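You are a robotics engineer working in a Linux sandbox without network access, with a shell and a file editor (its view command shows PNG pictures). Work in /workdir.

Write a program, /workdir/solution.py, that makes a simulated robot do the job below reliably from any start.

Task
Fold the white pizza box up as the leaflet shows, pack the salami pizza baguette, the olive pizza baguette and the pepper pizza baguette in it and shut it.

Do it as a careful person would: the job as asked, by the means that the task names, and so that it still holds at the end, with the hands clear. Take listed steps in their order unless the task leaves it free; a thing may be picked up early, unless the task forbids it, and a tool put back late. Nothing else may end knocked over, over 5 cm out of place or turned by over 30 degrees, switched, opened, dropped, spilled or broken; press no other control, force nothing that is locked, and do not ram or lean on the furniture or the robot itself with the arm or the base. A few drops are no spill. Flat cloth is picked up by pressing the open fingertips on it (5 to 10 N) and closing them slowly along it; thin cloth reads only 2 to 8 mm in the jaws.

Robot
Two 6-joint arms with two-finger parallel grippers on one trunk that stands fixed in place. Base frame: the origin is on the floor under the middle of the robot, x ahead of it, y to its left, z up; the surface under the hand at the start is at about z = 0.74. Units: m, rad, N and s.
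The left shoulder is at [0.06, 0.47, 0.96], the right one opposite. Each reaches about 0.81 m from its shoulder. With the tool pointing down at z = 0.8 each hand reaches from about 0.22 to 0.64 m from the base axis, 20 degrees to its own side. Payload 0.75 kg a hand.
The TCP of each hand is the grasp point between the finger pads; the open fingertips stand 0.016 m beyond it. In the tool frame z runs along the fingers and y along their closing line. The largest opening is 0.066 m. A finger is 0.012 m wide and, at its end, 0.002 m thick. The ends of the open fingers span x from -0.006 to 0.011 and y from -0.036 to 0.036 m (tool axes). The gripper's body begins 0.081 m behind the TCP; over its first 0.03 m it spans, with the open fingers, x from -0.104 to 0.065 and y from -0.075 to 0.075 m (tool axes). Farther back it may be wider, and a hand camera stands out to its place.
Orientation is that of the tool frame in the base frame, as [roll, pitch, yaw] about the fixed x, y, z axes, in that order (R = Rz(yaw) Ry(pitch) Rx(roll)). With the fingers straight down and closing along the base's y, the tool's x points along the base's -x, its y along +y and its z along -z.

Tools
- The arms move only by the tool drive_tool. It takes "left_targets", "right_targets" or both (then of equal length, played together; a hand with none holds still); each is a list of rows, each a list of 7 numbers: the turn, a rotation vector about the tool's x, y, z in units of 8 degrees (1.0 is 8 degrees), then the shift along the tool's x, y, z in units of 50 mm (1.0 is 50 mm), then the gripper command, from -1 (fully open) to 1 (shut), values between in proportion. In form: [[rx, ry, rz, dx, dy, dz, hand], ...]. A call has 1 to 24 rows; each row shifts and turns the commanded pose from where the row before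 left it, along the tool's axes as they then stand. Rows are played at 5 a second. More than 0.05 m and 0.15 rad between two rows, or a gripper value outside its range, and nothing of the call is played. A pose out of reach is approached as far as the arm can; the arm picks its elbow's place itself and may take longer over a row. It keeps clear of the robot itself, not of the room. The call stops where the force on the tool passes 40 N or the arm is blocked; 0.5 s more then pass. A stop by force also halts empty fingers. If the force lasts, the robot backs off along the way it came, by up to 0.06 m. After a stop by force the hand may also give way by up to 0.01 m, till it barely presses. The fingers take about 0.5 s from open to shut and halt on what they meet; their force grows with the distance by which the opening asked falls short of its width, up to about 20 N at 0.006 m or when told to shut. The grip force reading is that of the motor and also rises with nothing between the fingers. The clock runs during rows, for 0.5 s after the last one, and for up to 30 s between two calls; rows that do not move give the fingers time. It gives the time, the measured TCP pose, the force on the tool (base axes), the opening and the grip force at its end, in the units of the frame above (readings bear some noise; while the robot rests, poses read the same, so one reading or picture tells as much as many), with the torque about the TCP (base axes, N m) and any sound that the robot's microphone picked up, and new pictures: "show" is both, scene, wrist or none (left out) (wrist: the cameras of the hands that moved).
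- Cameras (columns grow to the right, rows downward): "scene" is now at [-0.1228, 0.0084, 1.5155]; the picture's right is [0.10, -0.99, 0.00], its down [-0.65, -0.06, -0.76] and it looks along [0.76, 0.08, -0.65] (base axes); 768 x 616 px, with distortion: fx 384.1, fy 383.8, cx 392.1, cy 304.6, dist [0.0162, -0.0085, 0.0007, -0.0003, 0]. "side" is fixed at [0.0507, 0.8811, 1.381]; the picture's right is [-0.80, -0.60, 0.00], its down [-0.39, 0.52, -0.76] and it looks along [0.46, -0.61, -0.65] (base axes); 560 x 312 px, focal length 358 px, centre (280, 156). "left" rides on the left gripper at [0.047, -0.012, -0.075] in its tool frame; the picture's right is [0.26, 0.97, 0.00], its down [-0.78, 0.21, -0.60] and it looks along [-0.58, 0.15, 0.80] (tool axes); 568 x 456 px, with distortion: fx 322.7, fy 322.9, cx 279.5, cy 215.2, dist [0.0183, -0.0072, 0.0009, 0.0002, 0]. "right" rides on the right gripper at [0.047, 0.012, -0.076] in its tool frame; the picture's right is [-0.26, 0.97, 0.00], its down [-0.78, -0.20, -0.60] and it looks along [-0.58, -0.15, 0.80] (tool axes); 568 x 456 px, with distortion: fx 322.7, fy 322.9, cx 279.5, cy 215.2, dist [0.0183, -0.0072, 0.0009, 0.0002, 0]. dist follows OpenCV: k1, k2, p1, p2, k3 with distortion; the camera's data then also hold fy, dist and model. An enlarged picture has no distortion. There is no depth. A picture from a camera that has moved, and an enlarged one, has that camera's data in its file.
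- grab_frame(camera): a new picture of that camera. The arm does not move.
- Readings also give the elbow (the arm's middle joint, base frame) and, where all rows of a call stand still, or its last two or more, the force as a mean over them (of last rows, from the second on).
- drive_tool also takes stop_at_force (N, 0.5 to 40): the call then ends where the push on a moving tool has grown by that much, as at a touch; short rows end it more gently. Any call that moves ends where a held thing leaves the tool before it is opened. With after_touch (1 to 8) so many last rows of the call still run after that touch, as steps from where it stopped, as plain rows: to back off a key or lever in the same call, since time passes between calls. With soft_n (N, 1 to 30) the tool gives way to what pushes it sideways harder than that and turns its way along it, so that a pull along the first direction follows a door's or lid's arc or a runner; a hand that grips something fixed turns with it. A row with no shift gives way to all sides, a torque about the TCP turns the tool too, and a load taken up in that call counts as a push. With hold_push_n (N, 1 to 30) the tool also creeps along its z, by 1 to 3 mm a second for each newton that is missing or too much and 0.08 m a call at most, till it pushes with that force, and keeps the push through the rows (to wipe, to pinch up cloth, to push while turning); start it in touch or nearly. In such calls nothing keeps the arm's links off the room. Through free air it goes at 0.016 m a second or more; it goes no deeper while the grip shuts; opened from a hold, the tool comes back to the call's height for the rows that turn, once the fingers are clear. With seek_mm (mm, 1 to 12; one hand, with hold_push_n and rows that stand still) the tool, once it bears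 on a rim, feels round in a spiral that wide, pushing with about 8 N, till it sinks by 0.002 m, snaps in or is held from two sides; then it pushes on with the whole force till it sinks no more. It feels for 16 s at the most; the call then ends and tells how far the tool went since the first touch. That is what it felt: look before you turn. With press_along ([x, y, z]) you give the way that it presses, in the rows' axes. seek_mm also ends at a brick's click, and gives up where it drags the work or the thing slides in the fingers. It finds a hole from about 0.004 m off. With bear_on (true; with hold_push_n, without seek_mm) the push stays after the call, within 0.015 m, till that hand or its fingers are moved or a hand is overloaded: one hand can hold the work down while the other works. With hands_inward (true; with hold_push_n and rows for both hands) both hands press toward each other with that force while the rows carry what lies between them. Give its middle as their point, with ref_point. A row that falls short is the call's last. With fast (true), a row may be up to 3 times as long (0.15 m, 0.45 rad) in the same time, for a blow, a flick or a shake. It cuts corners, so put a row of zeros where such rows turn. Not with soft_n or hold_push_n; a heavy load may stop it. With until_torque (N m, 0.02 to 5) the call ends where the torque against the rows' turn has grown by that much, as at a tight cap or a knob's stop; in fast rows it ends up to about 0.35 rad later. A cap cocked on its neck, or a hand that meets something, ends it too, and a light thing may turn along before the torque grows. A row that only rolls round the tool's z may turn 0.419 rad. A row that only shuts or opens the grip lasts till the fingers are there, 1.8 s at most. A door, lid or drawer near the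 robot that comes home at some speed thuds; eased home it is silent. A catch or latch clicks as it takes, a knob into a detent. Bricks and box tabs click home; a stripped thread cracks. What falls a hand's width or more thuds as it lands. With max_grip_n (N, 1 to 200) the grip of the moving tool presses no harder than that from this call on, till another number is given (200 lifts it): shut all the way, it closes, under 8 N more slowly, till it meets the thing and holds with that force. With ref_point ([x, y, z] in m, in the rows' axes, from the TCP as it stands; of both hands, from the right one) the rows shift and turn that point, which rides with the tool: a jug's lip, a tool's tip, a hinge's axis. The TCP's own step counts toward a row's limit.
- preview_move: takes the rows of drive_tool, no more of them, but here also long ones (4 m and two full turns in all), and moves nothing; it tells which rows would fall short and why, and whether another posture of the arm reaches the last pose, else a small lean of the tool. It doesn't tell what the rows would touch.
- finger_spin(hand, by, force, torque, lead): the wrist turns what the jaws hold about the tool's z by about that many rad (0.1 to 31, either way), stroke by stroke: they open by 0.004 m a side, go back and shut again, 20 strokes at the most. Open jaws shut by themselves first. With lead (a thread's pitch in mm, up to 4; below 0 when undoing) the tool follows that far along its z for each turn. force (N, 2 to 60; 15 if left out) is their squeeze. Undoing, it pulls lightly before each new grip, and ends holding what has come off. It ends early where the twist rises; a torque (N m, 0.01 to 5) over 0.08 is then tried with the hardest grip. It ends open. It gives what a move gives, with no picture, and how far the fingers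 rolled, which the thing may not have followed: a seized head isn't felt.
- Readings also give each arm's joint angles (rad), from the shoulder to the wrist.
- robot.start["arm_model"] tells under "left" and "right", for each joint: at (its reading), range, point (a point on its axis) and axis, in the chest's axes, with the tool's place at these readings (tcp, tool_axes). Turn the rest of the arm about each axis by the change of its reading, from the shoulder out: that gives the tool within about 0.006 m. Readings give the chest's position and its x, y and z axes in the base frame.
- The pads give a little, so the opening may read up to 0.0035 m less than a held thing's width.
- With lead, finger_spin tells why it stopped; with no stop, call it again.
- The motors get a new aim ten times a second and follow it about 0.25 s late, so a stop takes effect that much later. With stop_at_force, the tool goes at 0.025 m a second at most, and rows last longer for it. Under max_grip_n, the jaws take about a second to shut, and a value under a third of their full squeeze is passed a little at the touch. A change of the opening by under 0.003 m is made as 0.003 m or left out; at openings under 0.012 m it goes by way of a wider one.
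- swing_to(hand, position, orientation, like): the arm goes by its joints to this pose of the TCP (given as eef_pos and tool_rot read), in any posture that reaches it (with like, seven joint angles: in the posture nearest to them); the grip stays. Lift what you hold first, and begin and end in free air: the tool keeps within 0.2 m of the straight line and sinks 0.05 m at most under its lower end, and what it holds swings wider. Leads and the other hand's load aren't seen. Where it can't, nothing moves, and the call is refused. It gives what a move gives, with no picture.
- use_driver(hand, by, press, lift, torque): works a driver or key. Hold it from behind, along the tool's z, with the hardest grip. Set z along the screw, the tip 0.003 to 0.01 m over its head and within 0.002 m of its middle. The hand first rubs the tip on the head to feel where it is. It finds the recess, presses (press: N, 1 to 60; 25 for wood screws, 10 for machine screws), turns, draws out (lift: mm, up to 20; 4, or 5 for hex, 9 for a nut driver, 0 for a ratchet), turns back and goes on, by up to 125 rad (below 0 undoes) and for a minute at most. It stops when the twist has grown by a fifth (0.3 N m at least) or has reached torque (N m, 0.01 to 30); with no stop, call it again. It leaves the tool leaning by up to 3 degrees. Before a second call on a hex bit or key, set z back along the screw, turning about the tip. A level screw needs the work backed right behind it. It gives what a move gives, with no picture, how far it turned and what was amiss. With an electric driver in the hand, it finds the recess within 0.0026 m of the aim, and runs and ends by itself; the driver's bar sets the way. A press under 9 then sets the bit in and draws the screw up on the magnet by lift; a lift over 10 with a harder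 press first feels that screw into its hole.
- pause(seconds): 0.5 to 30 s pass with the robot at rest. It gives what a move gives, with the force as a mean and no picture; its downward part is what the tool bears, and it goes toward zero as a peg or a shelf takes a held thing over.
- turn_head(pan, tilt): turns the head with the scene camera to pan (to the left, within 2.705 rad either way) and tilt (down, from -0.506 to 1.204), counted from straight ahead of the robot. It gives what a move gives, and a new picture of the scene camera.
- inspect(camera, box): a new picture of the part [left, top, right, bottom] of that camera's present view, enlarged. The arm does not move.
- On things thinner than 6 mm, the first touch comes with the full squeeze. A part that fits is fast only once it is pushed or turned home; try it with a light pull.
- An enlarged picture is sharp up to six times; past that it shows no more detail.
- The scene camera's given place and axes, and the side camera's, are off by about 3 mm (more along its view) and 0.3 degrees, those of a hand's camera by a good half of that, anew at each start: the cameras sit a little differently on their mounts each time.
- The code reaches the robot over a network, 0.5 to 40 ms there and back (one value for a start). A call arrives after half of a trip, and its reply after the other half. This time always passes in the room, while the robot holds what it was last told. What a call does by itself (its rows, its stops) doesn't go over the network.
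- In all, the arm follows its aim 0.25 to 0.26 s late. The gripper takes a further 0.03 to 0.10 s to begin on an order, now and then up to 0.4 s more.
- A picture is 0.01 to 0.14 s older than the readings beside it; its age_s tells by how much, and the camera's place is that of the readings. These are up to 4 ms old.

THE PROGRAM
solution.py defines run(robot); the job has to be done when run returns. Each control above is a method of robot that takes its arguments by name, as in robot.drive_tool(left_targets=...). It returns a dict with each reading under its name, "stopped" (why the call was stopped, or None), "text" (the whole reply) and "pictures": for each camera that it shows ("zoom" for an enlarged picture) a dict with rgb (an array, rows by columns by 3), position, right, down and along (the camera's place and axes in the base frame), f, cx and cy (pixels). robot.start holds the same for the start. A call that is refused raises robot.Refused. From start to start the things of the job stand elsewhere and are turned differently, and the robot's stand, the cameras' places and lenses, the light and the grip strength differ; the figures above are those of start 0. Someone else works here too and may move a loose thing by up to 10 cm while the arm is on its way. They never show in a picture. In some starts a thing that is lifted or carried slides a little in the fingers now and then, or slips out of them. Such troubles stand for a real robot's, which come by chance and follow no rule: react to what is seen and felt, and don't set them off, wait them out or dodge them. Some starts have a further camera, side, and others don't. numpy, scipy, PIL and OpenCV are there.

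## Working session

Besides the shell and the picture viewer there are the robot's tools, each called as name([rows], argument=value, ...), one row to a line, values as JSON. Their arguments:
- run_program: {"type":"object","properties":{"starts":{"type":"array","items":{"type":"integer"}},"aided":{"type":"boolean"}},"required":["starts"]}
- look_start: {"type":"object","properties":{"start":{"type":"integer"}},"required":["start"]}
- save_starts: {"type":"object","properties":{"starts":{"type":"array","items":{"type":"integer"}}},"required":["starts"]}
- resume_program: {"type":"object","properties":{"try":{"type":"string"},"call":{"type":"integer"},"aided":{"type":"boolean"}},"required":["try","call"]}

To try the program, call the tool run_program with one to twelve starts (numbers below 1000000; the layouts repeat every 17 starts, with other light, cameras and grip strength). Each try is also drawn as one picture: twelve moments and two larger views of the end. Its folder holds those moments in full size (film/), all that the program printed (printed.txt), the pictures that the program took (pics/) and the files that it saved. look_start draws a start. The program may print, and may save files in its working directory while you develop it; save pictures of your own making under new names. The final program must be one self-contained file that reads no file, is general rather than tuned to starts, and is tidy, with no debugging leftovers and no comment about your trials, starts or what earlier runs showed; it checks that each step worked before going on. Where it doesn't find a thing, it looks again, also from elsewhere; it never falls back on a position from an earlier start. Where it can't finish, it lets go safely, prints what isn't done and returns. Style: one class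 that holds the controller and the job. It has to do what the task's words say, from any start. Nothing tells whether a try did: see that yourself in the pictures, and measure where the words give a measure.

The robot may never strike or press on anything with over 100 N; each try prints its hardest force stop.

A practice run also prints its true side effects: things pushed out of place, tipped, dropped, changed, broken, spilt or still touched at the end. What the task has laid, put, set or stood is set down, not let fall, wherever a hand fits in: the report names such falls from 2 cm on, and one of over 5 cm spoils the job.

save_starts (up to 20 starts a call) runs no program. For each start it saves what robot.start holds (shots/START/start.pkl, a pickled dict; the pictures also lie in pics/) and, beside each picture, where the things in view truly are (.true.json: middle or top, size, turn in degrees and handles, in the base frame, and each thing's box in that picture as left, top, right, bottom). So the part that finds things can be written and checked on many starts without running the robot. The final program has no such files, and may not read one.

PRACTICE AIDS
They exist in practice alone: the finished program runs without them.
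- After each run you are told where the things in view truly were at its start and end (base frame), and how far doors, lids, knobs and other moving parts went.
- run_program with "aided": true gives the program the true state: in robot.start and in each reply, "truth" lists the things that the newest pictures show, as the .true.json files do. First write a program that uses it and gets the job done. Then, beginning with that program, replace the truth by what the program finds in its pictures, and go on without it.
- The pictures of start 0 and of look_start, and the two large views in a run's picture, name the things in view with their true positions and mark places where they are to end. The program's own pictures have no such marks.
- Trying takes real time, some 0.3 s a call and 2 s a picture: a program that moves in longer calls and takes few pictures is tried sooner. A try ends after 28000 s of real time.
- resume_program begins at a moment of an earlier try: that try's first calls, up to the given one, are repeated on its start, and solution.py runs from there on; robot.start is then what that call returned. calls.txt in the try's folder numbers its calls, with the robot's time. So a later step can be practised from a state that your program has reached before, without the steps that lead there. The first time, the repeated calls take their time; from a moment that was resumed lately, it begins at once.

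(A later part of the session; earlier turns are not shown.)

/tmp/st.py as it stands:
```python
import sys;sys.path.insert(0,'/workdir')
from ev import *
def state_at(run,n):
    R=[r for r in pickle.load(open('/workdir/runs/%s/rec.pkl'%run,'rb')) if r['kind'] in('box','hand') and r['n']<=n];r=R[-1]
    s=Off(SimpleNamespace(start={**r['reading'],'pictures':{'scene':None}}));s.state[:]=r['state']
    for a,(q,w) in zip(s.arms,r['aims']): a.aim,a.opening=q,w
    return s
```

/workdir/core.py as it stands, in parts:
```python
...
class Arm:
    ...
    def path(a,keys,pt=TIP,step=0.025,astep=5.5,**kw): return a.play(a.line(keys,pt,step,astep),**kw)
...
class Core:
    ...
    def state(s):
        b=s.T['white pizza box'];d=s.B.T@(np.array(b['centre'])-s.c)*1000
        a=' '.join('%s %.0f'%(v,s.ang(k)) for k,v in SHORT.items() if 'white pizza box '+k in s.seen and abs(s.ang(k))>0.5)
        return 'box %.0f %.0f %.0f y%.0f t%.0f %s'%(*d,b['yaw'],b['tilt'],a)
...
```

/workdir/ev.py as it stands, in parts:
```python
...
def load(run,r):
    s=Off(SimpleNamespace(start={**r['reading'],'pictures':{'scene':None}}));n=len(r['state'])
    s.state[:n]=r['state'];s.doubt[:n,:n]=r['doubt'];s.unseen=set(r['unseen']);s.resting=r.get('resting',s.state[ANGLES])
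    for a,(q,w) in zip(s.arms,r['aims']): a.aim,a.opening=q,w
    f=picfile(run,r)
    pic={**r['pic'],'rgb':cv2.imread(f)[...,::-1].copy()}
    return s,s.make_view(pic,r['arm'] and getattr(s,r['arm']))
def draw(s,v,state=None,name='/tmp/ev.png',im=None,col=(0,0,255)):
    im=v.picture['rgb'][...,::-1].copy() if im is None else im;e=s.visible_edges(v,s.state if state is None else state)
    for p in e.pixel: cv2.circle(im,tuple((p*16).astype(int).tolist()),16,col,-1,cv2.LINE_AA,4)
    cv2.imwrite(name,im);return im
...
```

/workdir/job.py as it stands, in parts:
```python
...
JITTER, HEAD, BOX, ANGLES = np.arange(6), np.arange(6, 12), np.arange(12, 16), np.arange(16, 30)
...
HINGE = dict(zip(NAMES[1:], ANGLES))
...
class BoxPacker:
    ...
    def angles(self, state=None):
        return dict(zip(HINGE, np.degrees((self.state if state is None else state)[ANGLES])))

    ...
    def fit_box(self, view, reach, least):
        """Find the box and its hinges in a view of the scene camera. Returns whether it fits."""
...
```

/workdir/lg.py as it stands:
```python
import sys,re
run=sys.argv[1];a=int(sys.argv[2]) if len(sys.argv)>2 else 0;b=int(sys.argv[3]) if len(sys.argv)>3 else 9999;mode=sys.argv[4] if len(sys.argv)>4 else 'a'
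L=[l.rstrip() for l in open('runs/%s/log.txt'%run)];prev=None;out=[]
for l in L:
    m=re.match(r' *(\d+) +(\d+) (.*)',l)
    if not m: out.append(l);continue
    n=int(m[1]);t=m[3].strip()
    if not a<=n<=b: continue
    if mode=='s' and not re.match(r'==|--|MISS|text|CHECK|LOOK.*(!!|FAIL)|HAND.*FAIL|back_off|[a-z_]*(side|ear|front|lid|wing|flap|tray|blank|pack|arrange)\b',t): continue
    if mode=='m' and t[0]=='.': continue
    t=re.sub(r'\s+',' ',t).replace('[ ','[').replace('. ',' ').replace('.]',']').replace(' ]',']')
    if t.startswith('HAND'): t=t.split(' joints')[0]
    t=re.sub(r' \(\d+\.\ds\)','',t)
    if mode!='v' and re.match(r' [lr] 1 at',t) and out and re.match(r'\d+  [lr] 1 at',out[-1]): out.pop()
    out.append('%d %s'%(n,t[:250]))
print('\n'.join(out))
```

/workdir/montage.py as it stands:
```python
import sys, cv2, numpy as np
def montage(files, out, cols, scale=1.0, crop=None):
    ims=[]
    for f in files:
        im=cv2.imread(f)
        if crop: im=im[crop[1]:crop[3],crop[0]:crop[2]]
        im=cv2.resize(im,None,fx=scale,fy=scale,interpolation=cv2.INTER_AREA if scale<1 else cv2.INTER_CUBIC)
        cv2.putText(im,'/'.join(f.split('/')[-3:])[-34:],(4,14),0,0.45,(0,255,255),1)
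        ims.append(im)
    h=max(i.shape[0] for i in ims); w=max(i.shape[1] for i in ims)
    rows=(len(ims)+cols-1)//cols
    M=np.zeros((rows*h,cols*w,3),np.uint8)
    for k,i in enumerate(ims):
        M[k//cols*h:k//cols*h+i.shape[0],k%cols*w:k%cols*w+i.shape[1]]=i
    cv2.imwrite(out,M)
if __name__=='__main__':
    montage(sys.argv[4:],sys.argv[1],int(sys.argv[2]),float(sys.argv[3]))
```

```bash
cd /workdir && python3 -c "
from PIL import Image
a=[Image.open('runs/066_start43/pics/%s.png'%n).convert('RGB') for n in ('337_zoom','338_left')]
import glob
fs=sorted(glob.glob('runs/066_start40/pics/36*'));print(fs)
b=[Image.open(f).convert('RGB') for f in fs if f.endswith('png')][-2:]
W=Image.new('RGB',(1300,1000))
for k,i in enumerate(a+b):
    i.thumbnail((650,500));W.paste(i,(650*(k%2),500*(k//2)))
W.save('/tmp/v.png')"
```

```text
['runs/066_start40/pics/366_zoom.json', 'runs/066_start40/pics/366_zoom.png', 'runs/066_start40/pics/369_zoom.json', 'runs/066_start40/pics/369_zoom.png']
```

View /tmp/v.png

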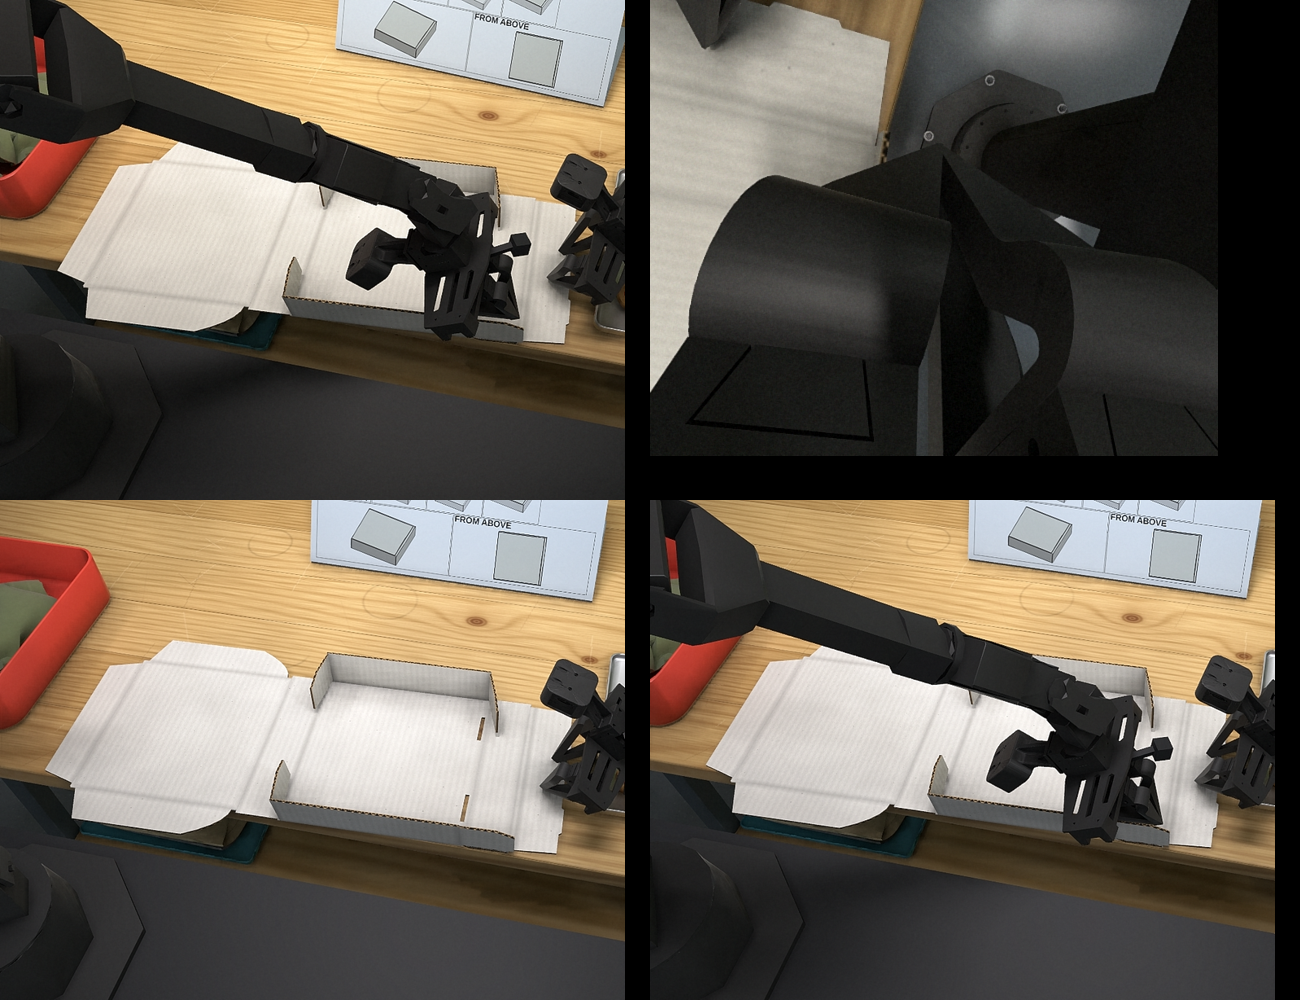

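```bash
cd /workdir && cat ev.py | head -60; ls runs/066_start43/pics | grep png | awk -F_ '$1>=400' | tr '\n' ' ' | cut -c1-300; ls runs/066_start40/pics | grep png | awk -F_ '$1>=400 && $1<520' | tr '\n' ' '
```

```text
"""offline replay of looks: python3 ev.py runs/062_start2[:call,call] ...   (with calls: draws /tmp/ev.png)"""
import sys,pickle,os,glob,time
os.environ['OMP_NUM_THREADS']='1'
from job import *
import job,montage
np.set_printoptions(precision=1,suppress=True,linewidth=190)
SH=dict(zip(HINGE,'NS FS NB FB NF FF FW WT IW BW LID NW FWi FL'.split()))
class Off(BoxPacker):
    def refine(s,*a):
        r=super().refine(*a);s.share=r[2];return r
def picfile(run,r):
    import json
    key=lambda p:np.r_[p['f'],p['cx'],p['cy'],np.array(p['position'])*1000,p['age_s']*1000]
    fs=sorted(glob.glob('%s/pics/*_%s.json'%(run,r['arm'] or 'zoom')),key=lambda g:int(g.split('/')[-1].split('_')[0]));fs=[f for f in fs if 'true' not in f]
    d=np.array([np.abs(key(json.load(open(f)))-key(r['pic'])).sum() for f in fs]);c=[f for f,x in zip(fs,d) if x<d.min()+0.01]
    if len(c)>1 and 'thumb' in r: c.sort(key=lambda f:np.abs(cv2.imread(f[:-4]+'png')[::40,::40,::-1].astype(int)-r['thumb']).sum())
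    return c[0][:-4]+'png'
def load(run,r):
    s=Off(SimpleNamespace(start={**r['reading'],'pictures':{'scene':None}}));n=len(r['state'])
    s.state[:n]=r['state'];s.doubt[:n,:n]=r['doubt'];s.unseen=set(r['unseen']);s.resting=r.get('resting',s.state[ANGLES])
    for a,(q,w) in zip(s.arms,r['aims']): a.aim,a.opening=q,w
    f=picfile(run,r)
    pic={**r['pic'],'rgb':cv2.imread(f)[...,::-1].copy()}
    return s,s.make_view(pic,r['arm'] and getattr(s,r['arm']))
def draw(s,v,state=None,name='/tmp/ev.png',im=None,col=(0,0,255)):
    im=v.picture['rgb'][...,::-1].copy() if im is None else im;e=s.visible_edges(v,s.state if state is None else state)
    for p in e.pixel: cv2.circle(im,tuple((p*16).astype(int).tolist()),16,col,-1,cv2.LINE_AA,4)
    cv2.imwrite(name,im);return im
def one(a):
    run,r,pic=a;s,v=load(run,r);t0=time.process_time()
    if r['kind']=='hand':
        q=s.joints(v.arm);p=s.hand(v.arm,q)[0];ok=s.fit_hand(v);line='HAND %s %.2f moved %s'%(ok,s.share,(s.hand(v.arm,q)[0]-p)*1000);bad=not ok
    else:
        ok=s.fit_box(v,*r['args']);t=r['truth'];A=s.angles();line='%s %.2f (%.1fs) '%(ok,s.share,time.process_time()-t0);bad=not ok
        if t:
            e=s.state[BOX]-t[0];line+='err %s %.1f '%(e[:2]*1000,np.degrees(e[3]));bad|=np.hypot(*e[:2])>0.006
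            for h in HINGE:
                if abs(A[h])>3 or abs(t[1].get(h,0))>3:
                    b=abs(A[h]-t[1].get(h,A[h]))>5;bad|=b;line+=' %s %.0f/%s%s'%(SH[h],A[h],'%.0f'%t[1][h] if h in t[1] else '?','!!'*int(b))
    if pic: draw(s,v,name='/tmp/ev_%s_%d.png'%(run[-7:].replace('/',''),r['n']))
    return bad,'%s:%d %s'%(run[5:],r['n'],line)
if __name__=='__main__':
    from multiprocessing import Pool
    jobs=[];every='-v' in sys.argv
    for a in sys.argv[1:]:
        if a[0]=='-': continue
        run,_,calls=a.partition(':');calls=[int(c) for c in calls.split(',') if c]
        jobs+=[(run,r,bool(calls)) for r in pickle.load(open(run+'/rec.pkl','rb')) if (r['n'] in calls and r['kind'] in('box','hand') if calls else r['kind']==('hand' if '-h' in sys.argv else 'box') and ('-f' not in sys.argv or r['unseen']))]
    res=Pool(2).map(one,jobs,1)
    for (bad,l),j in zip(res,jobs):
        if bad or every or j[2]: print(l)
    print(sum(b for b,_ in res),'bad of',len(res))
    fs=['/tmp/ev_%s_%d.png'%(run[-7:].replace('/',''),r['n']) for run,r,p in jobs if p]
    if fs: montage.montage(fs,'/tmp/ev.png',min(2,len(fs)))
420_zoom.png 421_zoom.png 422_zoom.png 423_zoom.png 426_zoom.png 427_left.png 438_zoom.png 442_zoom.png 443_left.png 452_zoom.png 453_right.png 471_scene.png 472_zoom.png 473_zoom.png 476_zoom.png 477_left.png 485_zoom.png 486_right.png 504_scene.png 505_zoom.png 506_zoom.png 509_zoom.png 510_left.p
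415_zoom.png 418_zoom.png 419_left.png 445_zoom.png 446_zoom.png 447_zoom.png 448_zoom.png 452_zoom.png 453_right.png 461_zoom.png 465_zoom.png 467_zoom.png 468_left.png 488_zoom.png 489_zoom.png 491_zoom.png 493_zoom.png 494_left.png 511_zoom.png 512_zoom.png 513_zoom.png 514_zoom.png 516_zoom.png 517_left.png 
```

```bash
cd /workdir && python3 ev.py runs/066_start43:335,339 runs/066_start44:337 runs/066_start34:371 | cut -c1-200
```

```text
066_start43:335 True 0.85 (2.5s) err [-2.6 -0.9] 0.1  NS 83/87 FS 88/87 NB 86/85 FB 84/84 NF 90/89 FF 90/89 FW 84/86 WT 91/73!! IW 16/47!!
066_start43:339 HAND False 0.48 moved [0. 0. 0.]
066_start44:337 True 0.89 (2.2s) err [-0.9  4.5] -0.1  NS 90/90 FS 90/90 NB 85/84 FB 85/84 NF 90/91 FF 89/89 FW 84/85 WT 61/92!! IW 125/19!!
066_start34:371 False 0.62 (2.4s) err [-3.6  7.4] -0.8  NS 90/90 FS 90/90 NB 86/84 FB 83/84 NF 90/89 FF 90/89 FW 90/87 WT 90/91 IW 13/31!!
4 bad of 4
```

View /tmp/ev.png

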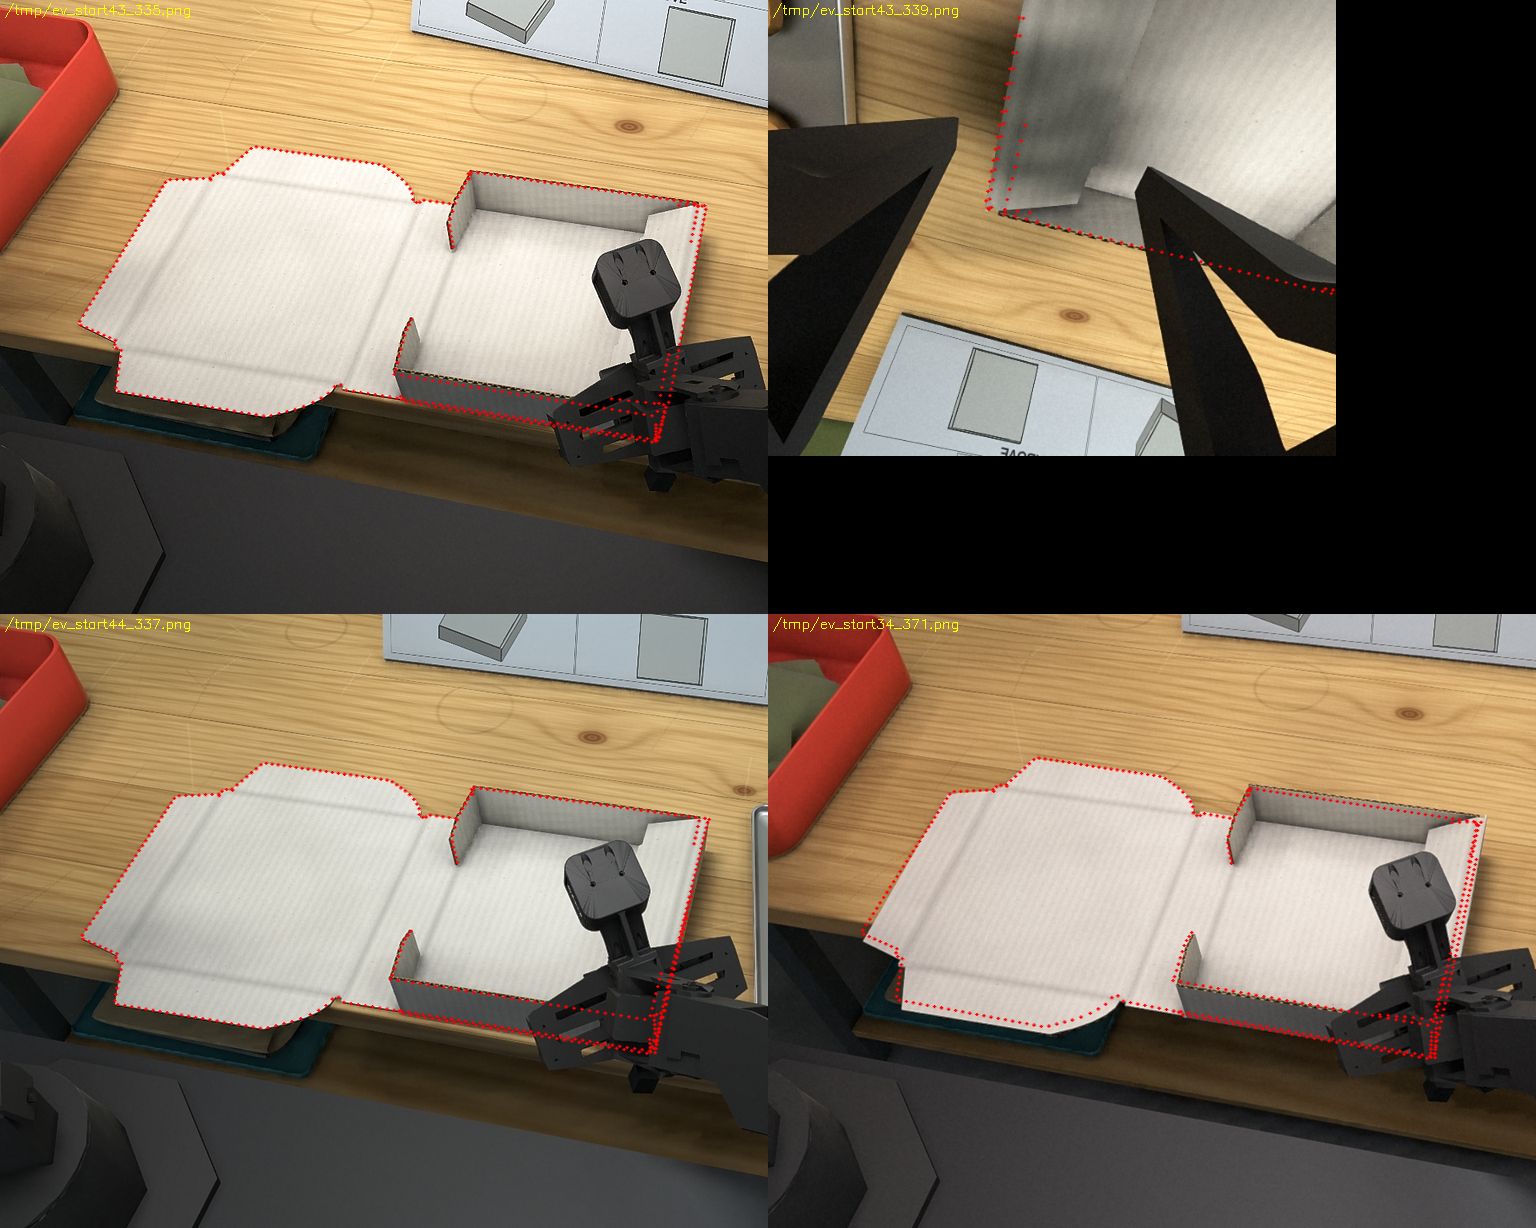

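```bash
cd /workdir && for f in $(grep -l "click" runs/0[3-6]*/log.txt 2>/dev/null); do if grep -B6 "click" $f | grep -q "film"; then echo $f; fi; done | tail -8; ls runs | tail -40 | tr '\n' ' '
```

```text
061_start1 061_start10 061_start12 061_start14 061_start20 061_start21 061_start6 061_start7 062_start10 062_start12 062_start2 062_start7 063_start10 063_start12 063_start2 063_start6 063_start7 064_start2 065_start17 065_start18 065_start19 065_start20 065_start22 065_start23 065_start24 065_start27 065_start29 065_start31 066_start34 066_start35 066_start36 066_start37 066_start38 066_start39 066_start40 066_start41 066_start42 066_start43 066_start44 066_start46 
```

```bash
cd /workdir && ls runs | head -150 | tr '\n' ' ' | cut -c1-1200; echo; for f in runs/06[1-5]*/log.txt; do if grep -q "lock_front" $f; then r=$(basename $(dirname $f)); echo "$r $(python3 lg.py $r 0 9999 a | awk '/lock_front/{p=1} /== [67] raise the lid/{p=0} p' | grep -E "LOOK.*WT|click|held thing" | sed 's/.*FW/FW/; s/.*heard: //; s/.*held thing.*/HELD/' | head -5 | tr '\n' ';' | cut -c1-170)"; fi; done
```

```text
002_start2 003_start2 004_start2 005_start2 006_start2 007_start2 008_start2 009_start2 010_start2 011_start2 012_start2 013_start2 014_start2 015_start2 016_start2 017_start2 018_start2 019_start2 020_start2 021_start2 022_start2 023_start2 024_start2 025_start2 026_start2 027_start2 028_start2 029_start2 030_start2 031_start2 032_start2 033_start2 034_start2 035_start2 036_start2 037_start2 038_start2 039_start2 040_start2 041_start2 042_start2 043_start2 044_start2 045_start2 046_start2 047_start2 048_start2 049_start2 050_start2 051_start2 052_start2 053_start2 054_start2 055_start2 056_start2 057_start2 058_start2 059_start2 060_start2 061_start1 061_start10 061_start12 061_start14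 061_start20 061_start21 061_start6 061_start7 062_start10 062_start12 062_start2 062_start7 063_start10 063_start12 063_start2 063_start6 063_start7 064_start2 065_start17 065_start18 065_start19 065_start20 065_start22 065_start23 065_start24 065_start27 065_start29 065_start31 066_start34 066_start35 066_start36 066_start37 066_start38 066_start39 066_start40 066_start41 066_start42 066_start43 066_start44 066_start46 

063_start10 FW'];FW 88/87 WT 73/96!! IW 13/12;FW 88/87 WT 95/97 IW 12/12;click, click'];FW 89/? WT 92/? IW 95/?;
063_start12 FW', 'IW'];FW 90/90 WT 78/88!! IW 20/13!!;FW 90/90 WT 88/89 IW 13/13;FW 92/? WT 5/? IW 85/?;FW 92/? WT 3/? IW 84/?;
065_start18 FW 86/88 WT 83/97!! IW 7/19!!;FW 86/88 WT 96/97 IW 19/19;click, click'];FW 88/? WT 86/? IW 90/?;
065_start19 FW 84/86 WT 93/85!! IW 16/32!!;FW 84/86 WT 86/87 IW 32/32;HELD;click, click'];FW 88/? WT 90/? IW 90/?;
065_start20 FW 84/86 WT 83/88 IW 8/33!!;FW 84/86 WT 84/89 IW 34/33;HELD;click, click'];FW 87/? WT 88/? IW 91/?;
065_start22 FW 85/86 WT 93/85!! IW 15/36!!;FW 85/86 WT 86/85 IW 36/36;HELD;click, click'];FW 87/? WT 91/? IW 90/?;
065_start23 FW 84/86 WT 93/84!! IW 16/35!!;FW 85/86 WT 84/85 IW 35/34;click, click'];FW 87/? WT 89/? IW 90/?;
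065_start24 FW 84/86 WT 87/78!! IW 12/42!!;FW 84/86 WT 79/81 IW 42/42;click, click'];FW 87/? WT 88/? IW 89/?;
065_start29 FW 87/88 WT 82/94!! IW 7/32!!;FW 87/88 WT 94/96 IW 32/32;click, click'];FW 88/? WT 90/? IW 90/?;
065_start31 FW 85/86 WT 91/84!! IW 16/35!!;FW 85/87 WT 84/86 IW 35/34;click, click'];FW 89/? WT 86/? IW 90/?;
```

```bash
cd /workdir && python3 lg.py 066_start39 0 999 a | awk '/== 6/{p=1} /== 8/{p=0} p' | grep -v " [lr] 1 at" | sed 's/|NS.*IW [0-9]*\/[0-9?]*/|/; s/ F \[/ [/' | cut -c1-150 | sed -n '22,100p'
```

```text
457  r 6 at [-106.1 -49.6 29.6] off [2.4 0.3 4.6] 0.8° w 2.0/0 [-3 -7 13]
458  l 16 at [-31.1 347.4 126.9] off [0.7 0.1 0] 0.3° w 2.0/0 [-5 -5 2]
458 pinch left
458 carry [410 170]
460  l 30 at [-38.2 86.4 252.1] off [3.1 3.1 1.8] 0.9° w 2.0/0 [-2 9 -1]
460  r 30 at [-106.8 19.3 29.8] off [3.2 0.3 4.8] 1.9° w 1.7/0 [-6 -14 15]
461  l 3 at [-35.3 -11.1 236.5] off [4.7 2 1.4] 1.0° w 2.0/0 [-1 10 -0]
464  l 14 at [-40.1 213.3 248.6] off [-0.1 -0 2.9] 0.4° w 2.0/0 [9 -0 2]
464 let_go left 0.04 0.05
465  l 3 at [-40.7 215.7 247.9] off [-0.7 2.4 2.2] 1.0° w 39.8/40 [0 2 0] max_grip_n
466  l 3 at [-59.3 229.4 288.5] off [-0.6 0.2 -0.8] 0.6° w 39.8/40 [2 -1 -5]
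467  l 14 at [-97.7 431.4 311.5] off [-0.2 0.3 1.8] 0.5° w 39.8/40 [-4 -3 -2]
469 LOOK ok 0.90 box [410 174] 2.0 err [-1.6 -2.3] -0.1 | BW 36/34 LID 17/?
470 CHECKPOINT 7 call 470
470 == 7 fold the wings and the flap in
470 -- -1 fold the near wing in
470 fold_wing near
470 -- -1 raise the lid
470 hold_box [410 170]
471 LOOK ok 0.89 box [410 174] 1.9 err [-1.9 -2.2] -0.1 | BW 36/34 LID 17/?
471 approach left [-125 247 162]
472  l 15 at [-150.9 278.2 199.5] off [0.4 1 -0.6] 0.4° w 39.8/40 [5 4 1]
473 LOOK ok 0.91 box [410 174] 1.8 err [-1.8 -2.5] -0.0 | BW 35/34 LID 17/19
474 HAND left ok 0.72 tip moved [-0.8 -0.8 -0.6]
476  l 5 at [-125.1 247.4 162] off [0.4 0 0.2] 0.4° w 39.8/40 [-2 1 4]
476 pinch left
477  l 5 at [-126.3 246.1 160] off [-0.8 -1.3 -1.8] 0.3° w 1.7/0 [-2 1 4]
477 crease left 0.0452 150 95 40
479  l 38 at [-79.7 238.3 169] off [1 0.2 0.4] 3.2° w 2.0/0 [-11 -1 -2]
484  l 14 at [-97.9 229.2 175] off [1.5 0.5 -0.8] 0.3° w 1.7/0 [8 -0 -0]
484 let_go left 0.024 0.075
485  l 3 at [-98 229.5 175.1] off [1.4 0.9 -0.7] 0.5° w 23.8/24 [-2 0 0] max_grip_n
486  l 3 at [-94.9 239.9 249.9] off [1.4 -1.1 0.1] 0.3° w 23.8/24 [2 -1 -5]
487  l 15 at [-84.2 429.7 309.7] off [0.6 0 0.4] 0.4° w 29.9/30 [-5 -5 -5]
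490 LOOK ok 0.91 box [411 174] 1.5 err [-1.7 -2.1] -0.1 | BW 35/34 LID 14/? NW 85/? FL -14/-13
490 -- -1 fold the far wing in
490 fold_wing far
490 -- -1 raise the lid
490 hold_box [410 170]
491 LOOK ok 0.92 box [411 174] 1.5 err [-1.7 -2.1] -0.1 | BW 35/34 LID 14/? NW 85/? FL -14/-13
491 approach left [125 255 156]
492  l 18 at [128.6 290.8 197.1] off [3 0.2 -0.2] 0.5° w 38.8/40 [-10 -3 -1]
493 LOOK ok 0.90 box [411 174] 1.5 err [-1.6 -2.2] -0.3 | BW 35/34 LID 14/15 NW 85/? FL -13/-13
494 HAND left FAIL 0.38 tip moved [0 0 0]
496  l 5 at [125.8 255.5 155.3] off [0.3 0.8 -0.3] 0.3° w 38.8/40 [1 1 4]
496 pinch left
497  l 5 at [126 254.4 153.1] off [0.5 -0.4 -2.5] 0.2° w 1.7/0 [-0 0 3]
497 crease left 0.806 150 95 40
499  l 38 at [81.3 250.4 160.8] off [0.7 4.4 -2.3] 1.4° w 2.0/0 [11 4 0]
504  l 14 at [100.8 239.2 170.1] off [1.4 2.3 -0.8] 0.5° w 1.7/0 [-10 0 -3]
504 let_go left 0.024 0.075
505  l 3 at [100.7 238.9 170.1] off [1.3 2.1 -0.8] 0.5° w 23.8/24 [-1 -0 -1] max_grip_n
506  l 3 at [98.6 260.2 244.3] off [1.9 1.4 1.7] 0.2° w 23.8/24 [1 -1 -4]
507  l 17 at [-86.2 428.8 309.1] off [1.9 -0.2 -0.2] 0.3° w 29.9/30 [8 3 3]
510 LOOK ok 0.92 box [412 174] 1.4 err [-1.4 -2] -0.1 | BW 35/34 LID 13/? NW 85/? FWi 85/? FL -14/-13
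510 -- -1 fold the flap in
510 fold_flap
510 -- -1 raise the lid
510 hold_box [410 170]
511 LOOK ok 0.91 box [412 174] 1.4 err [-1.3 -1.9] -0.2 | BW 35/34 LID 13/? NW 85/? FWi 85/? FL -14/-13
511 approach left [20 298 188]
512  l 16 at [-0.8 341.5 215.5] off [-0.2 0.4 -0.6] 0.4° w 38.8/40 [-1 -0 3]
513 LOOK ok 0.92 box [412 174] 1.5 err [-1.4 -1.9] 0.0 | BW 34/? LID 13/13 NW 86/87 FWi 84/85 FL -12/-13
514 HAND left FAIL 0.44 tip moved [0 0 0]
516  l 5 at [20.9 300 187.9] off [0.9 1.6 -0.2] 0.3° w 38.8/40 [1 2 4]
517 pinch left
518  l 5 at [19.4 297.4 187.1] off [-0.6 -1.1 -1] 0.4° w 1.7/0 [1 2 2]
518 crease left -14.2 145 95 40
520  l 40 at [20.7 240.9 193.2] off [0.7 -1 -0.3] 0.7° w 2.0/0 [-5 3 5]
525  l 13 at [19.4 241.3 207.3] off [-0.6 -1.9 -1.4] 0.6° w 1.7/0 [7 -7 -3]
525 let_go left 0.03 0.05
526  l 3 at [19.4 241.5 207.4] off [-0.6 -1.8 -1.3] 0.7° w 29.9/30 [0 -0 1] max_grip_n
527  l 2 at [2.6 202.7 230.2] off [1.3 -0.4 -1.7] 0.5° w 29.9/30 [1 0 -5]
529  l 30 at [-86.8 428.5 313.3] off [2.4 -0.8 4] 0.7° w 29.9/30 [-5 -3 -3]
531 LOOK ok 0.87 box [412 175] 1.6 err [-1.5 -1.3] 0.0 | BW 36/34 LID 19/? NW 85/? FWi 85/? FL 84/85
532 CHECKPOINT 8 call 532
```

```bash
cd /workdir && python3 lg.py 066_start41 0 999 a | awk '/== 8/{p=1} p' | grep -E "FOOD|LOOK|MISS|arrange" | cut -c1-220 | head -6; grep TABLE runs/066_start*/log.txt | cut -c6-100; cat /tmp/t1.py; cat dry2.py
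```

```text
610 LOOK ok 0.90 box [429 172] 3.0 err [-4.3 2.6] 0.0 |NS 90/? FS 89/? NB 90/? FB 90/? NF 90/? FF 95/? FW 87/? WT 85/? IW 88/? BW 33/? LID 17/17 NW 87/87 FWi 85/87 FL 84/85
612 FOOD salami [427 -47] 88 err [0 1] 2 | pepper [587 -69] 84 err [1 1] 2 | olive [507 -57] 84 err [0 2] 0 | tray [504 -58] -6
613 LOOK ok 0.91 box [429 172] 3.0 err [-4.3 2.5] 0.0 |NS 90/? FS 89/? NB 90/? FB 90/? NF 90/? FF 95/? FW 87/? WT 85/? IW 88/? BW 33/? LID 17/17 NW 87/87 FWi 85/87 FL 84/85
614 FOOD salami [427 -46] 88 err [0 2] 2 | pepper [587 -68] 84 err [1 2] 2 | olive [507 -58] 84 err [0 1] 0 | tray [503 -57] -6
614 arrange
614 MISS a baguette is out of reach < arrange < pack
066_start34/log.txt:   9    14   TABLE edge 0.342 free [0.003, 0.699]
066_start35/log.txt:   9    13   TABLE edge 0.294 free [0.062, 0.79]
066_start36/log.txt:   9    13   TABLE edge 0.288 free [0.013, 0.699]
066_start37/log.txt:   8    12   TABLE edge 0.294 free [-0.062, 0.65]
066_start38/log.txt:   8    12   TABLE edge 0.296 free [-0.008, 0.698]
066_start39/log.txt:   9    13   TABLE edge 0.294 free [-0.025, 0.695]
066_start40/log.txt:   8    13   TABLE edge 0.290 free [-0.008, 0.704]
066_start41/log.txt:   9    13   TABLE edge 0.340 free [0.054, 0.752]
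066_start42/log.txt:   9    13   TABLE edge 0.296 free [-0.035, 0.689]
066_start43/log.txt:   8    12   TABLE edge 0.292 free [-0.012, 0.7]
066_start44/log.txt:   9    13   TABLE edge 0.292 free [0.102, 0.802]
066_start46/log.txt:   9    13   TABLE edge 0.298 free [-0.206, 0.498]
from st import *
np.set_printoptions(precision=0,suppress=True,linewidth=190)
import re
def prep(run,n):
    s=state_at(run,n)
    L=open('/workdir/runs/%s/log.txt'%run).read()
    m=re.search(r'TABLE edge (\S+) free \[(\S+), (\S+)\]',L);s.edge=float(m[1]);s.free=float(m[2]),float(m[3])
    R=[r for r in pickle.load(open('/workdir/runs/%s/rec.pkl'%run,'rb')) if r['kind']=='food' and r['n']<=n]
    s.free=R[-1]['args'][0]
    return s
def why(s,a,q,w):
    b=s.body(a,q,w);o=s.left if a is s.right else s.right
    return 'q %s card %.0f other %.0f room %.0f inrange %s'%(np.degrees(q),cKDTree(s.card_points()).query(b)[0].min()*1000,cKDTree(s.body(o,o.aim,o.opening)).query(b)[0].min()*1000,s.room_gap(b)*1000,within(q,JOINT_RANGE))
if __name__=='__main__':
    s=prep('065_start23',724);print(s.edge,s.free,s.state[BOX]*1000)
    for out,off in((0.09,0.02),(0.13,0.06)):
        p=s.behind_lid(38,10,out,off);print(p[0]*1000,p[1][:,2]*100,why(s,s.left,s.solve(s.left,*p[:2]),0))
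    for run,n in (('065_start20',366),('065_start20',420),('065_start22',460),('065_start23',409),('065_start24',387),('065_start24',409),('065_start29',508)):
        s=prep(run,n);a=s.angle('far wing')
        p=s.grip_on('far wing',(0.1255,0.3215),-90-np.clip(12+a/5,12,28),{'far wing':a});h=drawn_back(p,0.055)
        print(run,n,'box',s.state[BOX]*1000,np.array([s.angle(k) for k in('back wall','lid','far wing','flap')]),s.edge,np.round(s.free,2).tolist())
        print('   ',why(s,s.left,s.solve(s.left,*h[:2]),0.04));print('   ',why(s,s.left,s.solve(s.left,*p[:2]),0.04))
"""dry run of job.py on a perfect robot: python3 dry2.py layouts..."""
import sys,pickle,json,glob,traceback,collections
from job import *
import job,boxm
np.set_printoptions(precision=0,suppress=True,linewidth=190)
EDGE={0:.34,7:.335,13:.34}
class Dry(BoxPacker):
    def __init__(s,i):
        st=pickle.load(open('/workdir/shots/%d/start.pkl'%i,'rb'));s.i=i;s.init=True
        T={t['name']:t for f in glob.glob('/workdir/shots/%s/pics/*.true.json'%i) for t in (lambda j:j if isinstance(j,list) else j['things'])(json.load(open(f)))}
        super().__init__(SimpleNamespace(start=st));s.init=False
        c,B=boxm.true_box(T);s.state[BOX]=(*c,np.radians(heading(B[:,0])))
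        t=T.get('baking tray',{'centre':[.543,-.168],'yaw':90});s.tray0=[vec(*t['centre'][:2],.74),t['yaw']%180-90];s.food={}
        for k,n in enumerate(SLOTS):
            t=T.get(n+' pizza baguette',{'centre':[.463+.08*k,-.168],'yaw':90});s.food[n]=(vec(*t['centre'][:2],.74),t['yaw']%180)
        s.worst={};s.notes=[];s.rows=0
        for a in s.arms: a.pinched=False
    def note(s,k,v,limit):
        st=[f.name for f in traceback.extract_stack() if f.filename.endswith('job.py') and f.name not in('run','attempt','<lambda>','follow','shift','set_jaws','arrive','crease','approach','take','press_down','raise_side','fold_lid_edges','clear_view','let_go','pinch')]
        k=('/'.join(st[-2:] if st[-1] in('travel','carry') else st[-1:]),k)
        if v<limit: s.worst[k]=min(s.worst.get(k,9e9),v)
    def joints(s,a): return super().joints(a) if s.init else a.aim
    def call(s,*a,**k): return {}
    def regain(s,a): a.adrift=False
    def width(s,a): return 0.047 if a.opening==0 and getattr(s,'loaded',0) else (0.002 if a.pinched else 0) if a.opening==0 else a.opening
    def check_pinch(s,a): a.pinched=True
    def let_go(s,a,*x,**k): a.pinched=False;super().let_go(a,*x,**k)
    def play(s,arms,courses,**k):
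        s.heard='click click'
        for n,ts in enumerate(zip(*courses)):
            s.rows+=1
            for a,(q,w) in zip(arms,ts):
                j=np.degrees(np.abs(q-a.aim)).max();s.note(a.name[0]+' jump',-j,-22)
                a.aim=q;a.opening=w
                m=np.degrees(np.minimum(q-JOINT_RANGE[0],JOINT_RANGE[1]-q));m[2]-=14;m[4]-=4*(q[4]<1);s.note('%s q%d'%(a.name[0],m.argmin()),m.min(),2.5)
            if n%2 and n<len(courses[0])-1: continue
            B=[s.body(a,a.aim,a.opening) for a in s.arms]
            s.note('hands',cKDTree(B[0]).query(B[1],distance_upper_bound=.03)[0].min()*1000,20)
            for a in arms: s.note(a.name[0]+' room',s.room_gap(B[a is s.right][2*len(FINGER):])*1000,10)
        return True
    def look(s,arm=None): s.unseen.clear()
    def find_box(s): pass
    def zoom_on(s,*a): pass
    def hand_view(s,a): pass
    def measure_table(s,v):
        s.edge=EDGE.get(s.i,.293);s.find_food();s.free=s.free[0],max(s.free[0]+0.70,s.card_points()[:,1].max()+0.015)
    def find_food(s):
        s.tray=list(s.tray0);s.free=s.tray[0][1]+np.abs(Rz(s.tray[1])[1,:2])@TRAY[:2],s.free[1]
        return dict(s.food)
    def sight_baguette(s,v,p,y,h=0): return p,y
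    def drag_tray(s,shift):
        def pd(*a,**k):
            s.food={k:(p+shift*s.on_tray(p),y) for k,(p,y) in s.food.items()};s.tray0[0]=s.tray0[0]+shift
        s.press_down=pd;super().drag_tray(shift);del s.press_down;s.notes.append('tray %s'%(shift[:2]*1000))
    def grasp_baguette(s,a,p,y,pitch): s.loaded=1;s.notes.append('%s%d'%(a.name[0],pitch));super().grasp_baguette(a,p,y,pitch)
    def pack(s,kind): super().pack(kind);s.loaded=0;s.food[kind]=(s.to_room((SLOTS[kind],0,0)),90)
    def is_packed(s,kind): return getattr(s,'p'+kind,0) or s.in_box(s.food[kind][0]) and (setattr(s,'p'+kind,1) or 1)
    def carry(s,place,*a,**k): s.notes.append('%s'%(np.array(place)*1000));super().carry(place,*a,**k)
    def travel(s,a,q,w,**k):
        try: super().travel(a,q,w,**k)
        except RuntimeError:
            s.notes.append('\n   from %s gap %.0f to %s gap %.0f room %.0f'%(np.degrees(a.aim),s.gaps(a,[(a.aim,w)])[0]*1000,np.degrees(q),s.gaps(a,[(q,w)])[0]*1000,s.room_gap(s.body(a,q,w))*1000));raise
    def back_off(s): raise SystemError(traceback.format_exc().split('\n')[-12:])
def one(i):
    s=Dry(i);err=''
    try: s.run()
    except SystemError as e: err='FAIL '+' < '.join(l.split(' in ')[-1] for l in e.args[0] if ' in ' in l)
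    return 'L%d rows %d %s %s\n   %s'%(i,s.rows,' '.join(s.notes),err,'; '.join('%s %s %.0f'%(*k,v) for k,v in s.worst.items()))
if __name__=='__main__':
    from multiprocessing import Pool
    for r in Pool(2).map(one,[int(a) for a in sys.argv[1:]] or range(17),1): print(r)
```

```bash
cd /workdir && for n in 38 39 40; do python3 lg.py 066_start$n 0 999 a | grep -B4 "MISS.*free way" | cut -c1-210 | grep -v " [lr] [0-9]* at"; done | head -20;  python3 lg.py 066_start46 0 999 a | grep -B5 "MISS.*out of reach" | cut -c1-240; python3 lg.py 066_start41 600 999 a | grep -m3 -B3 "MISS" | cut -c1-200 | head -3; python3 lg.py 066_start41 0 999 s | grep -E "MISS|==" | cut -c1-150
```

```text
851 film true box [416 159] 1.7 NS90 NB90 NF90 FF90 FW89 WT86 IW94 BW88 LID94 NW88 FL85
852 LOOK FAIL 0.62 box [410 170] 0.0 err [-5.9 10.7] -1.7 |NS 88/90 FS 97/? NB 87/90 FB 89/? NF 91/90 FF 91/90 FW 81/89!! WT 88/86 IW 91/94 BW 94/88 LID 87/94 NW 77/88!! FWi 93/? FL 60/85!!
853 LOOK ok 0.58 box [420 166] 1.8 err [3.9 6.7] 0.2 |NS 87/90 FS 98/? NB 87/90 FB 90/? NF 91/90 FF 90/90 FW 82/89!! WT 87/86 IW 91/94 BW 94/88 LID 88/94 NW 78/88!! FWi 93/? FL 61/85!!
853 approach left [-107 -62 24]
853 MISS the left arm finds no free way < travel < approach < take < fold_wing
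811 film true box [413 164] 0.7 NS90 NB90 NF90 FF90 FW89 WT89 IW90 BW88 LID94 NW88 FL86
812 LOOK FAIL 0.65 box [410 170] 0.0 err [-2.6 5.9] -0.7 |NS 88/90 FS 97/? NB 89/90 FB 90/? NF 92/90 FF 91/90 FW 81/89!! WT 93/89 IW 91/90 BW 93/88 LID 87/94 NW 77/88!! FWi 96/? FL 77/86!!
813 LOOK ok 0.69 box [413 168] -0.3 err [0.3 3.9] -1.0 |NS 87/90 FS 96/? NB 90/90 FB 90/? NF 92/90 FF 90/90 FW 82/89!! WT 93/89 IW 91/90 BW 94/88 LID 86/94!! NW 77/88!! FWi 96/? FL 77/86!!
813 approach left [-107 -63 26]
813 MISS the left arm finds no free way < travel < approach < take < fold_wing
780 film true box [410 164] -0.2 NS90 NB90 NF90 FF90 FW89 WT86 IW93 BW88 LID94 NW88 FL86
781 LOOK FAIL 0.64 box [410 170] 0.0 err [-0.4 6.4] 0.2 |NS 88/90 FS 97/? NB 84/90 FB 89/? NF 95/90 FF 94/90 FW 84/89 WT 91/86 IW 90/93 BW 92/88 LID 89/94 NW 77/88!! FWi 89/? FL 77/86!!
782 LOOK ok 0.64 box [410 168] -0.2 err [-0 4.6] 0.2 |NS 88/91 FS 97/? NB 83/90 FB 89/? NF 95/90 FF 94/90 FW 84/89 WT 91/86 IW 90/93 BW 91/88 LID 90/94 NW 77/88!! FWi 89/? FL 76/86!!
782 approach left [-107 -60 24]
782 MISS the left arm finds no free way < travel < approach < take < fold_wing
--
819 film true box [415 159] 1.3 NS90 NB90 NF90 FF90 FW89 WT86 IW93 BW88 LID94 NW88 FL86
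820 LOOK FAIL 0.59 box [410 170] 0.0 err [-5.4 10.6] -1.3 |NS 91/90 FS 94/? NB 89/90 FB 88/? NF 71/90!! FF 88/90 FW 95/89 WT 97/86!! IW 97/93 BW 96/88!! LID 84/94!! NW 80/88!! FWi 99/? FL 93/86!!
821 LOOK ok 0.59 box [415 169] 1.4 err [-0.5 9.2] 0.1 |NS 87/90 FS 97/? NB 90/90 FB 87/? NF 71/90!! FF 87/90 FW 93/89 WT 98/86!! IW 98/93 BW 96/88!! LID 85/94!! NW 78/88!! FWi 100/? FL 93/86!!
821 approach left [-106 -64 23]
459 pinch left
460  l 5 at [105.9 243.6 166.2] off [0.5 -0 1.7] 0.6° w 2.1/0 F [3 -0 -0]
460 crease left 81.5 150 95 40
461 text: None ['left hand out of reach, approached as far as the arm can: row 19 (row 19: joint 6 at its end (1 is at the shoulder); short by 0.003 m and 0.087 rad)']
461  l 18 at [82 254.8 158.3] off [0 0 0] 0.0° w 2.1/0 F [10 4 -0]
461 MISS the arm was stopped: out of reach < play < play < follow < crease < fold_wing
613 LOOK ok 0.91 box [429 172] 3.0 err [-4.3 2.5] 0.0 |NS 90/? FS 89/? NB 90/? FB 90/? NF 90/? FF 95/? FW 87/? WT 85/? IW 88/? BW 33/? LID 17/17 NW 87/87 FWi 85/87 FL 84/85
614 FOOD salami [427 -46] 88 err [0 2] 2 | pepper [587 -68] 84 err [1 2] 2 | olive [507 -58] 84 err [0 1] 0 | tray [503 -57] -6
614 arrange
0 == 0 survey the table
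32 == 1 raise the near side wall
97 MISS the left hand doesn't hold the card < check_pinch < pinch < crease_side < raise_side
138 MISS the left hand doesn't hold the card < check_pinch < pinch < crease_side < raise_side
183 MISS the left hand doesn't hold the card < check_pinch < pinch < crease_side < raise_side
238 == 2 raise the far side wall
289 MISS the arm was stopped: stopped in row 14 (left hand): the held thing left the tool; the commanded pose is now the measured one < play < play < 
325 MISS the arm was stopped: stopped in row 4 (left hand): the held thing left the tool; the commanded pose is now the measured one < play < play < f
366 == 3 set the near side wall upright
367 == 4 fold the ears in
444 == 5 lock the front wall
503 == 6 raise the lid
542 == 7 fold the wings and the flap in
605 == 8 let go of the box
611 == 9 pack the salami baguette
614 MISS a baguette is out of reach < arrange < pack
```

```bash
cd /workdir && cat > /tmp/sh.py <<'E'
import sys;sys.path.insert(0,'/workdir')
from ev import *
import montage
fs=[]
for run in ('runs/066_start38','runs/066_start40','runs/066_start46'):
    R=[r for r in pickle.load(open(run+'/rec.pkl','rb')) if r['kind']=='box' and r['truth'] and r['truth'][1].get('lid',0)>85 and 'flap' in r['unseen']]
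    r=R[0];s,v=load(run,r);print(run,r['n'],r['args'])
    st=s.state.copy();st[BOX]=r['truth'][0]
    for h in HINGE: st[HINGE[h]]=np.radians(r['truth'][1].get(h,90))
    ok=s.fit_box(v,0.02,0.3);print(s.share,np.array(list(s.angles().values())),(s.state[BOX]-r['truth'][0])*1000)
    im=draw(s,v);f='/tmp/sh%d.png'%len(fs);cv2.imwrite(f,im);fs.append(f)
    if len(fs)==1: f='/tmp/sh%d.png'%len(fs);cv2.imwrite(f,v.picture['rgb'][...,::-1]);fs.append(f)
montage.montage(fs,'/tmp/ev.png',2)
E
python3 /tmp/sh.py
```

```text
runs/066_start38 861 (0.25, 0.6)
0.0 [86.6 97.7 86.6 89.5 90.8 90.  81.9 87.3 91.  93.6 87.8 77.5 93.1 61. ] [ 178.8  835.6    0.  2095.4]
runs/066_start40 829 (0.25, 0.6)
0.0 [87.  96.7 90.3 87.  70.6 86.9 93.2 97.9 98.4 95.9 85.4 78.2 99.7 93. ] [ 177.4  843.     0.1 2129.1]Traceback (most recent call last):
  File "/tmp/sh.py", line 7, in <module>
    r=R[0];s,v=load(run,r);print(run,r['n'],r['args'])
      ~^^^
IndexError: list index out of range
```

View /tmp/ev.png

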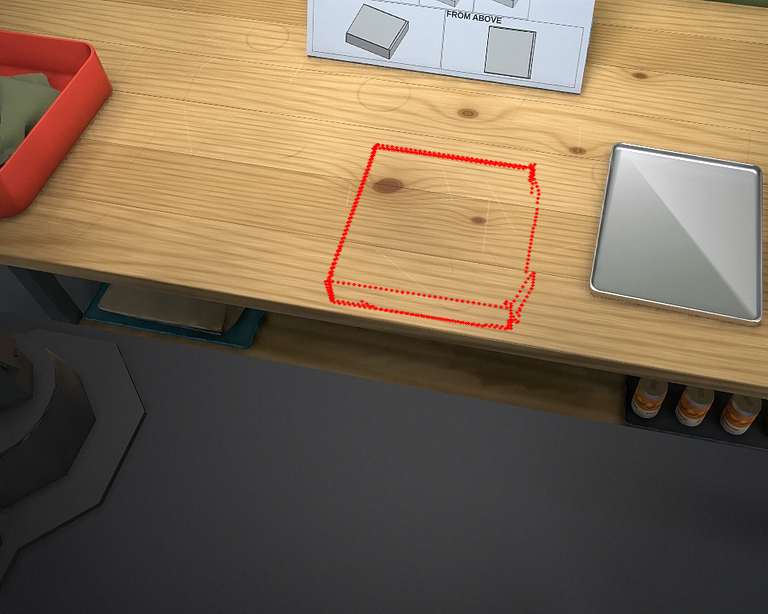

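```bash
cd /workdir && sed -i "s/and r\['truth'\] and r\['truth'\]\[1\].get('lid',0)>85 and 'flap' in r\['unseen'\]/and abs(r['state'][HINGE['lid']]-np.pi\/2)<1e-6/; s/R\[0\];s,v/R[0 if run[-1]!='6' else -1];s,v/" /tmp/sh.py && python3 /tmp/sh.py
```

```text
runs/066_start38 716 (0.02, 0.75)
0.6047745358090185 [90.8 87.  89.4 85.  94.  93.5 84.9 86.9 90.9 89.8 89.  90.  88.6 90. ] [ 0.7  3.1  0.  -5.9]
runs/066_start40 747 (0.02, 0.75)
0.6889460154241646 [87.9 90.  89.4 89.5 95.2 95.6 86.  90.6 90.2 90.7 89.  74.8 92.9 71.8] [-1.4  2.1  0.1 -3.9]
runs/066_start46 990 (0.13, 0.55)
0.6681818181818182 [ 88.8  94.   90.4  90.3  95.9  94.8  87.1 106.1  84.5  89.7  91.1  90.   95.3  90. ] [-0.3  1.8 -0.9 -5.1]
```

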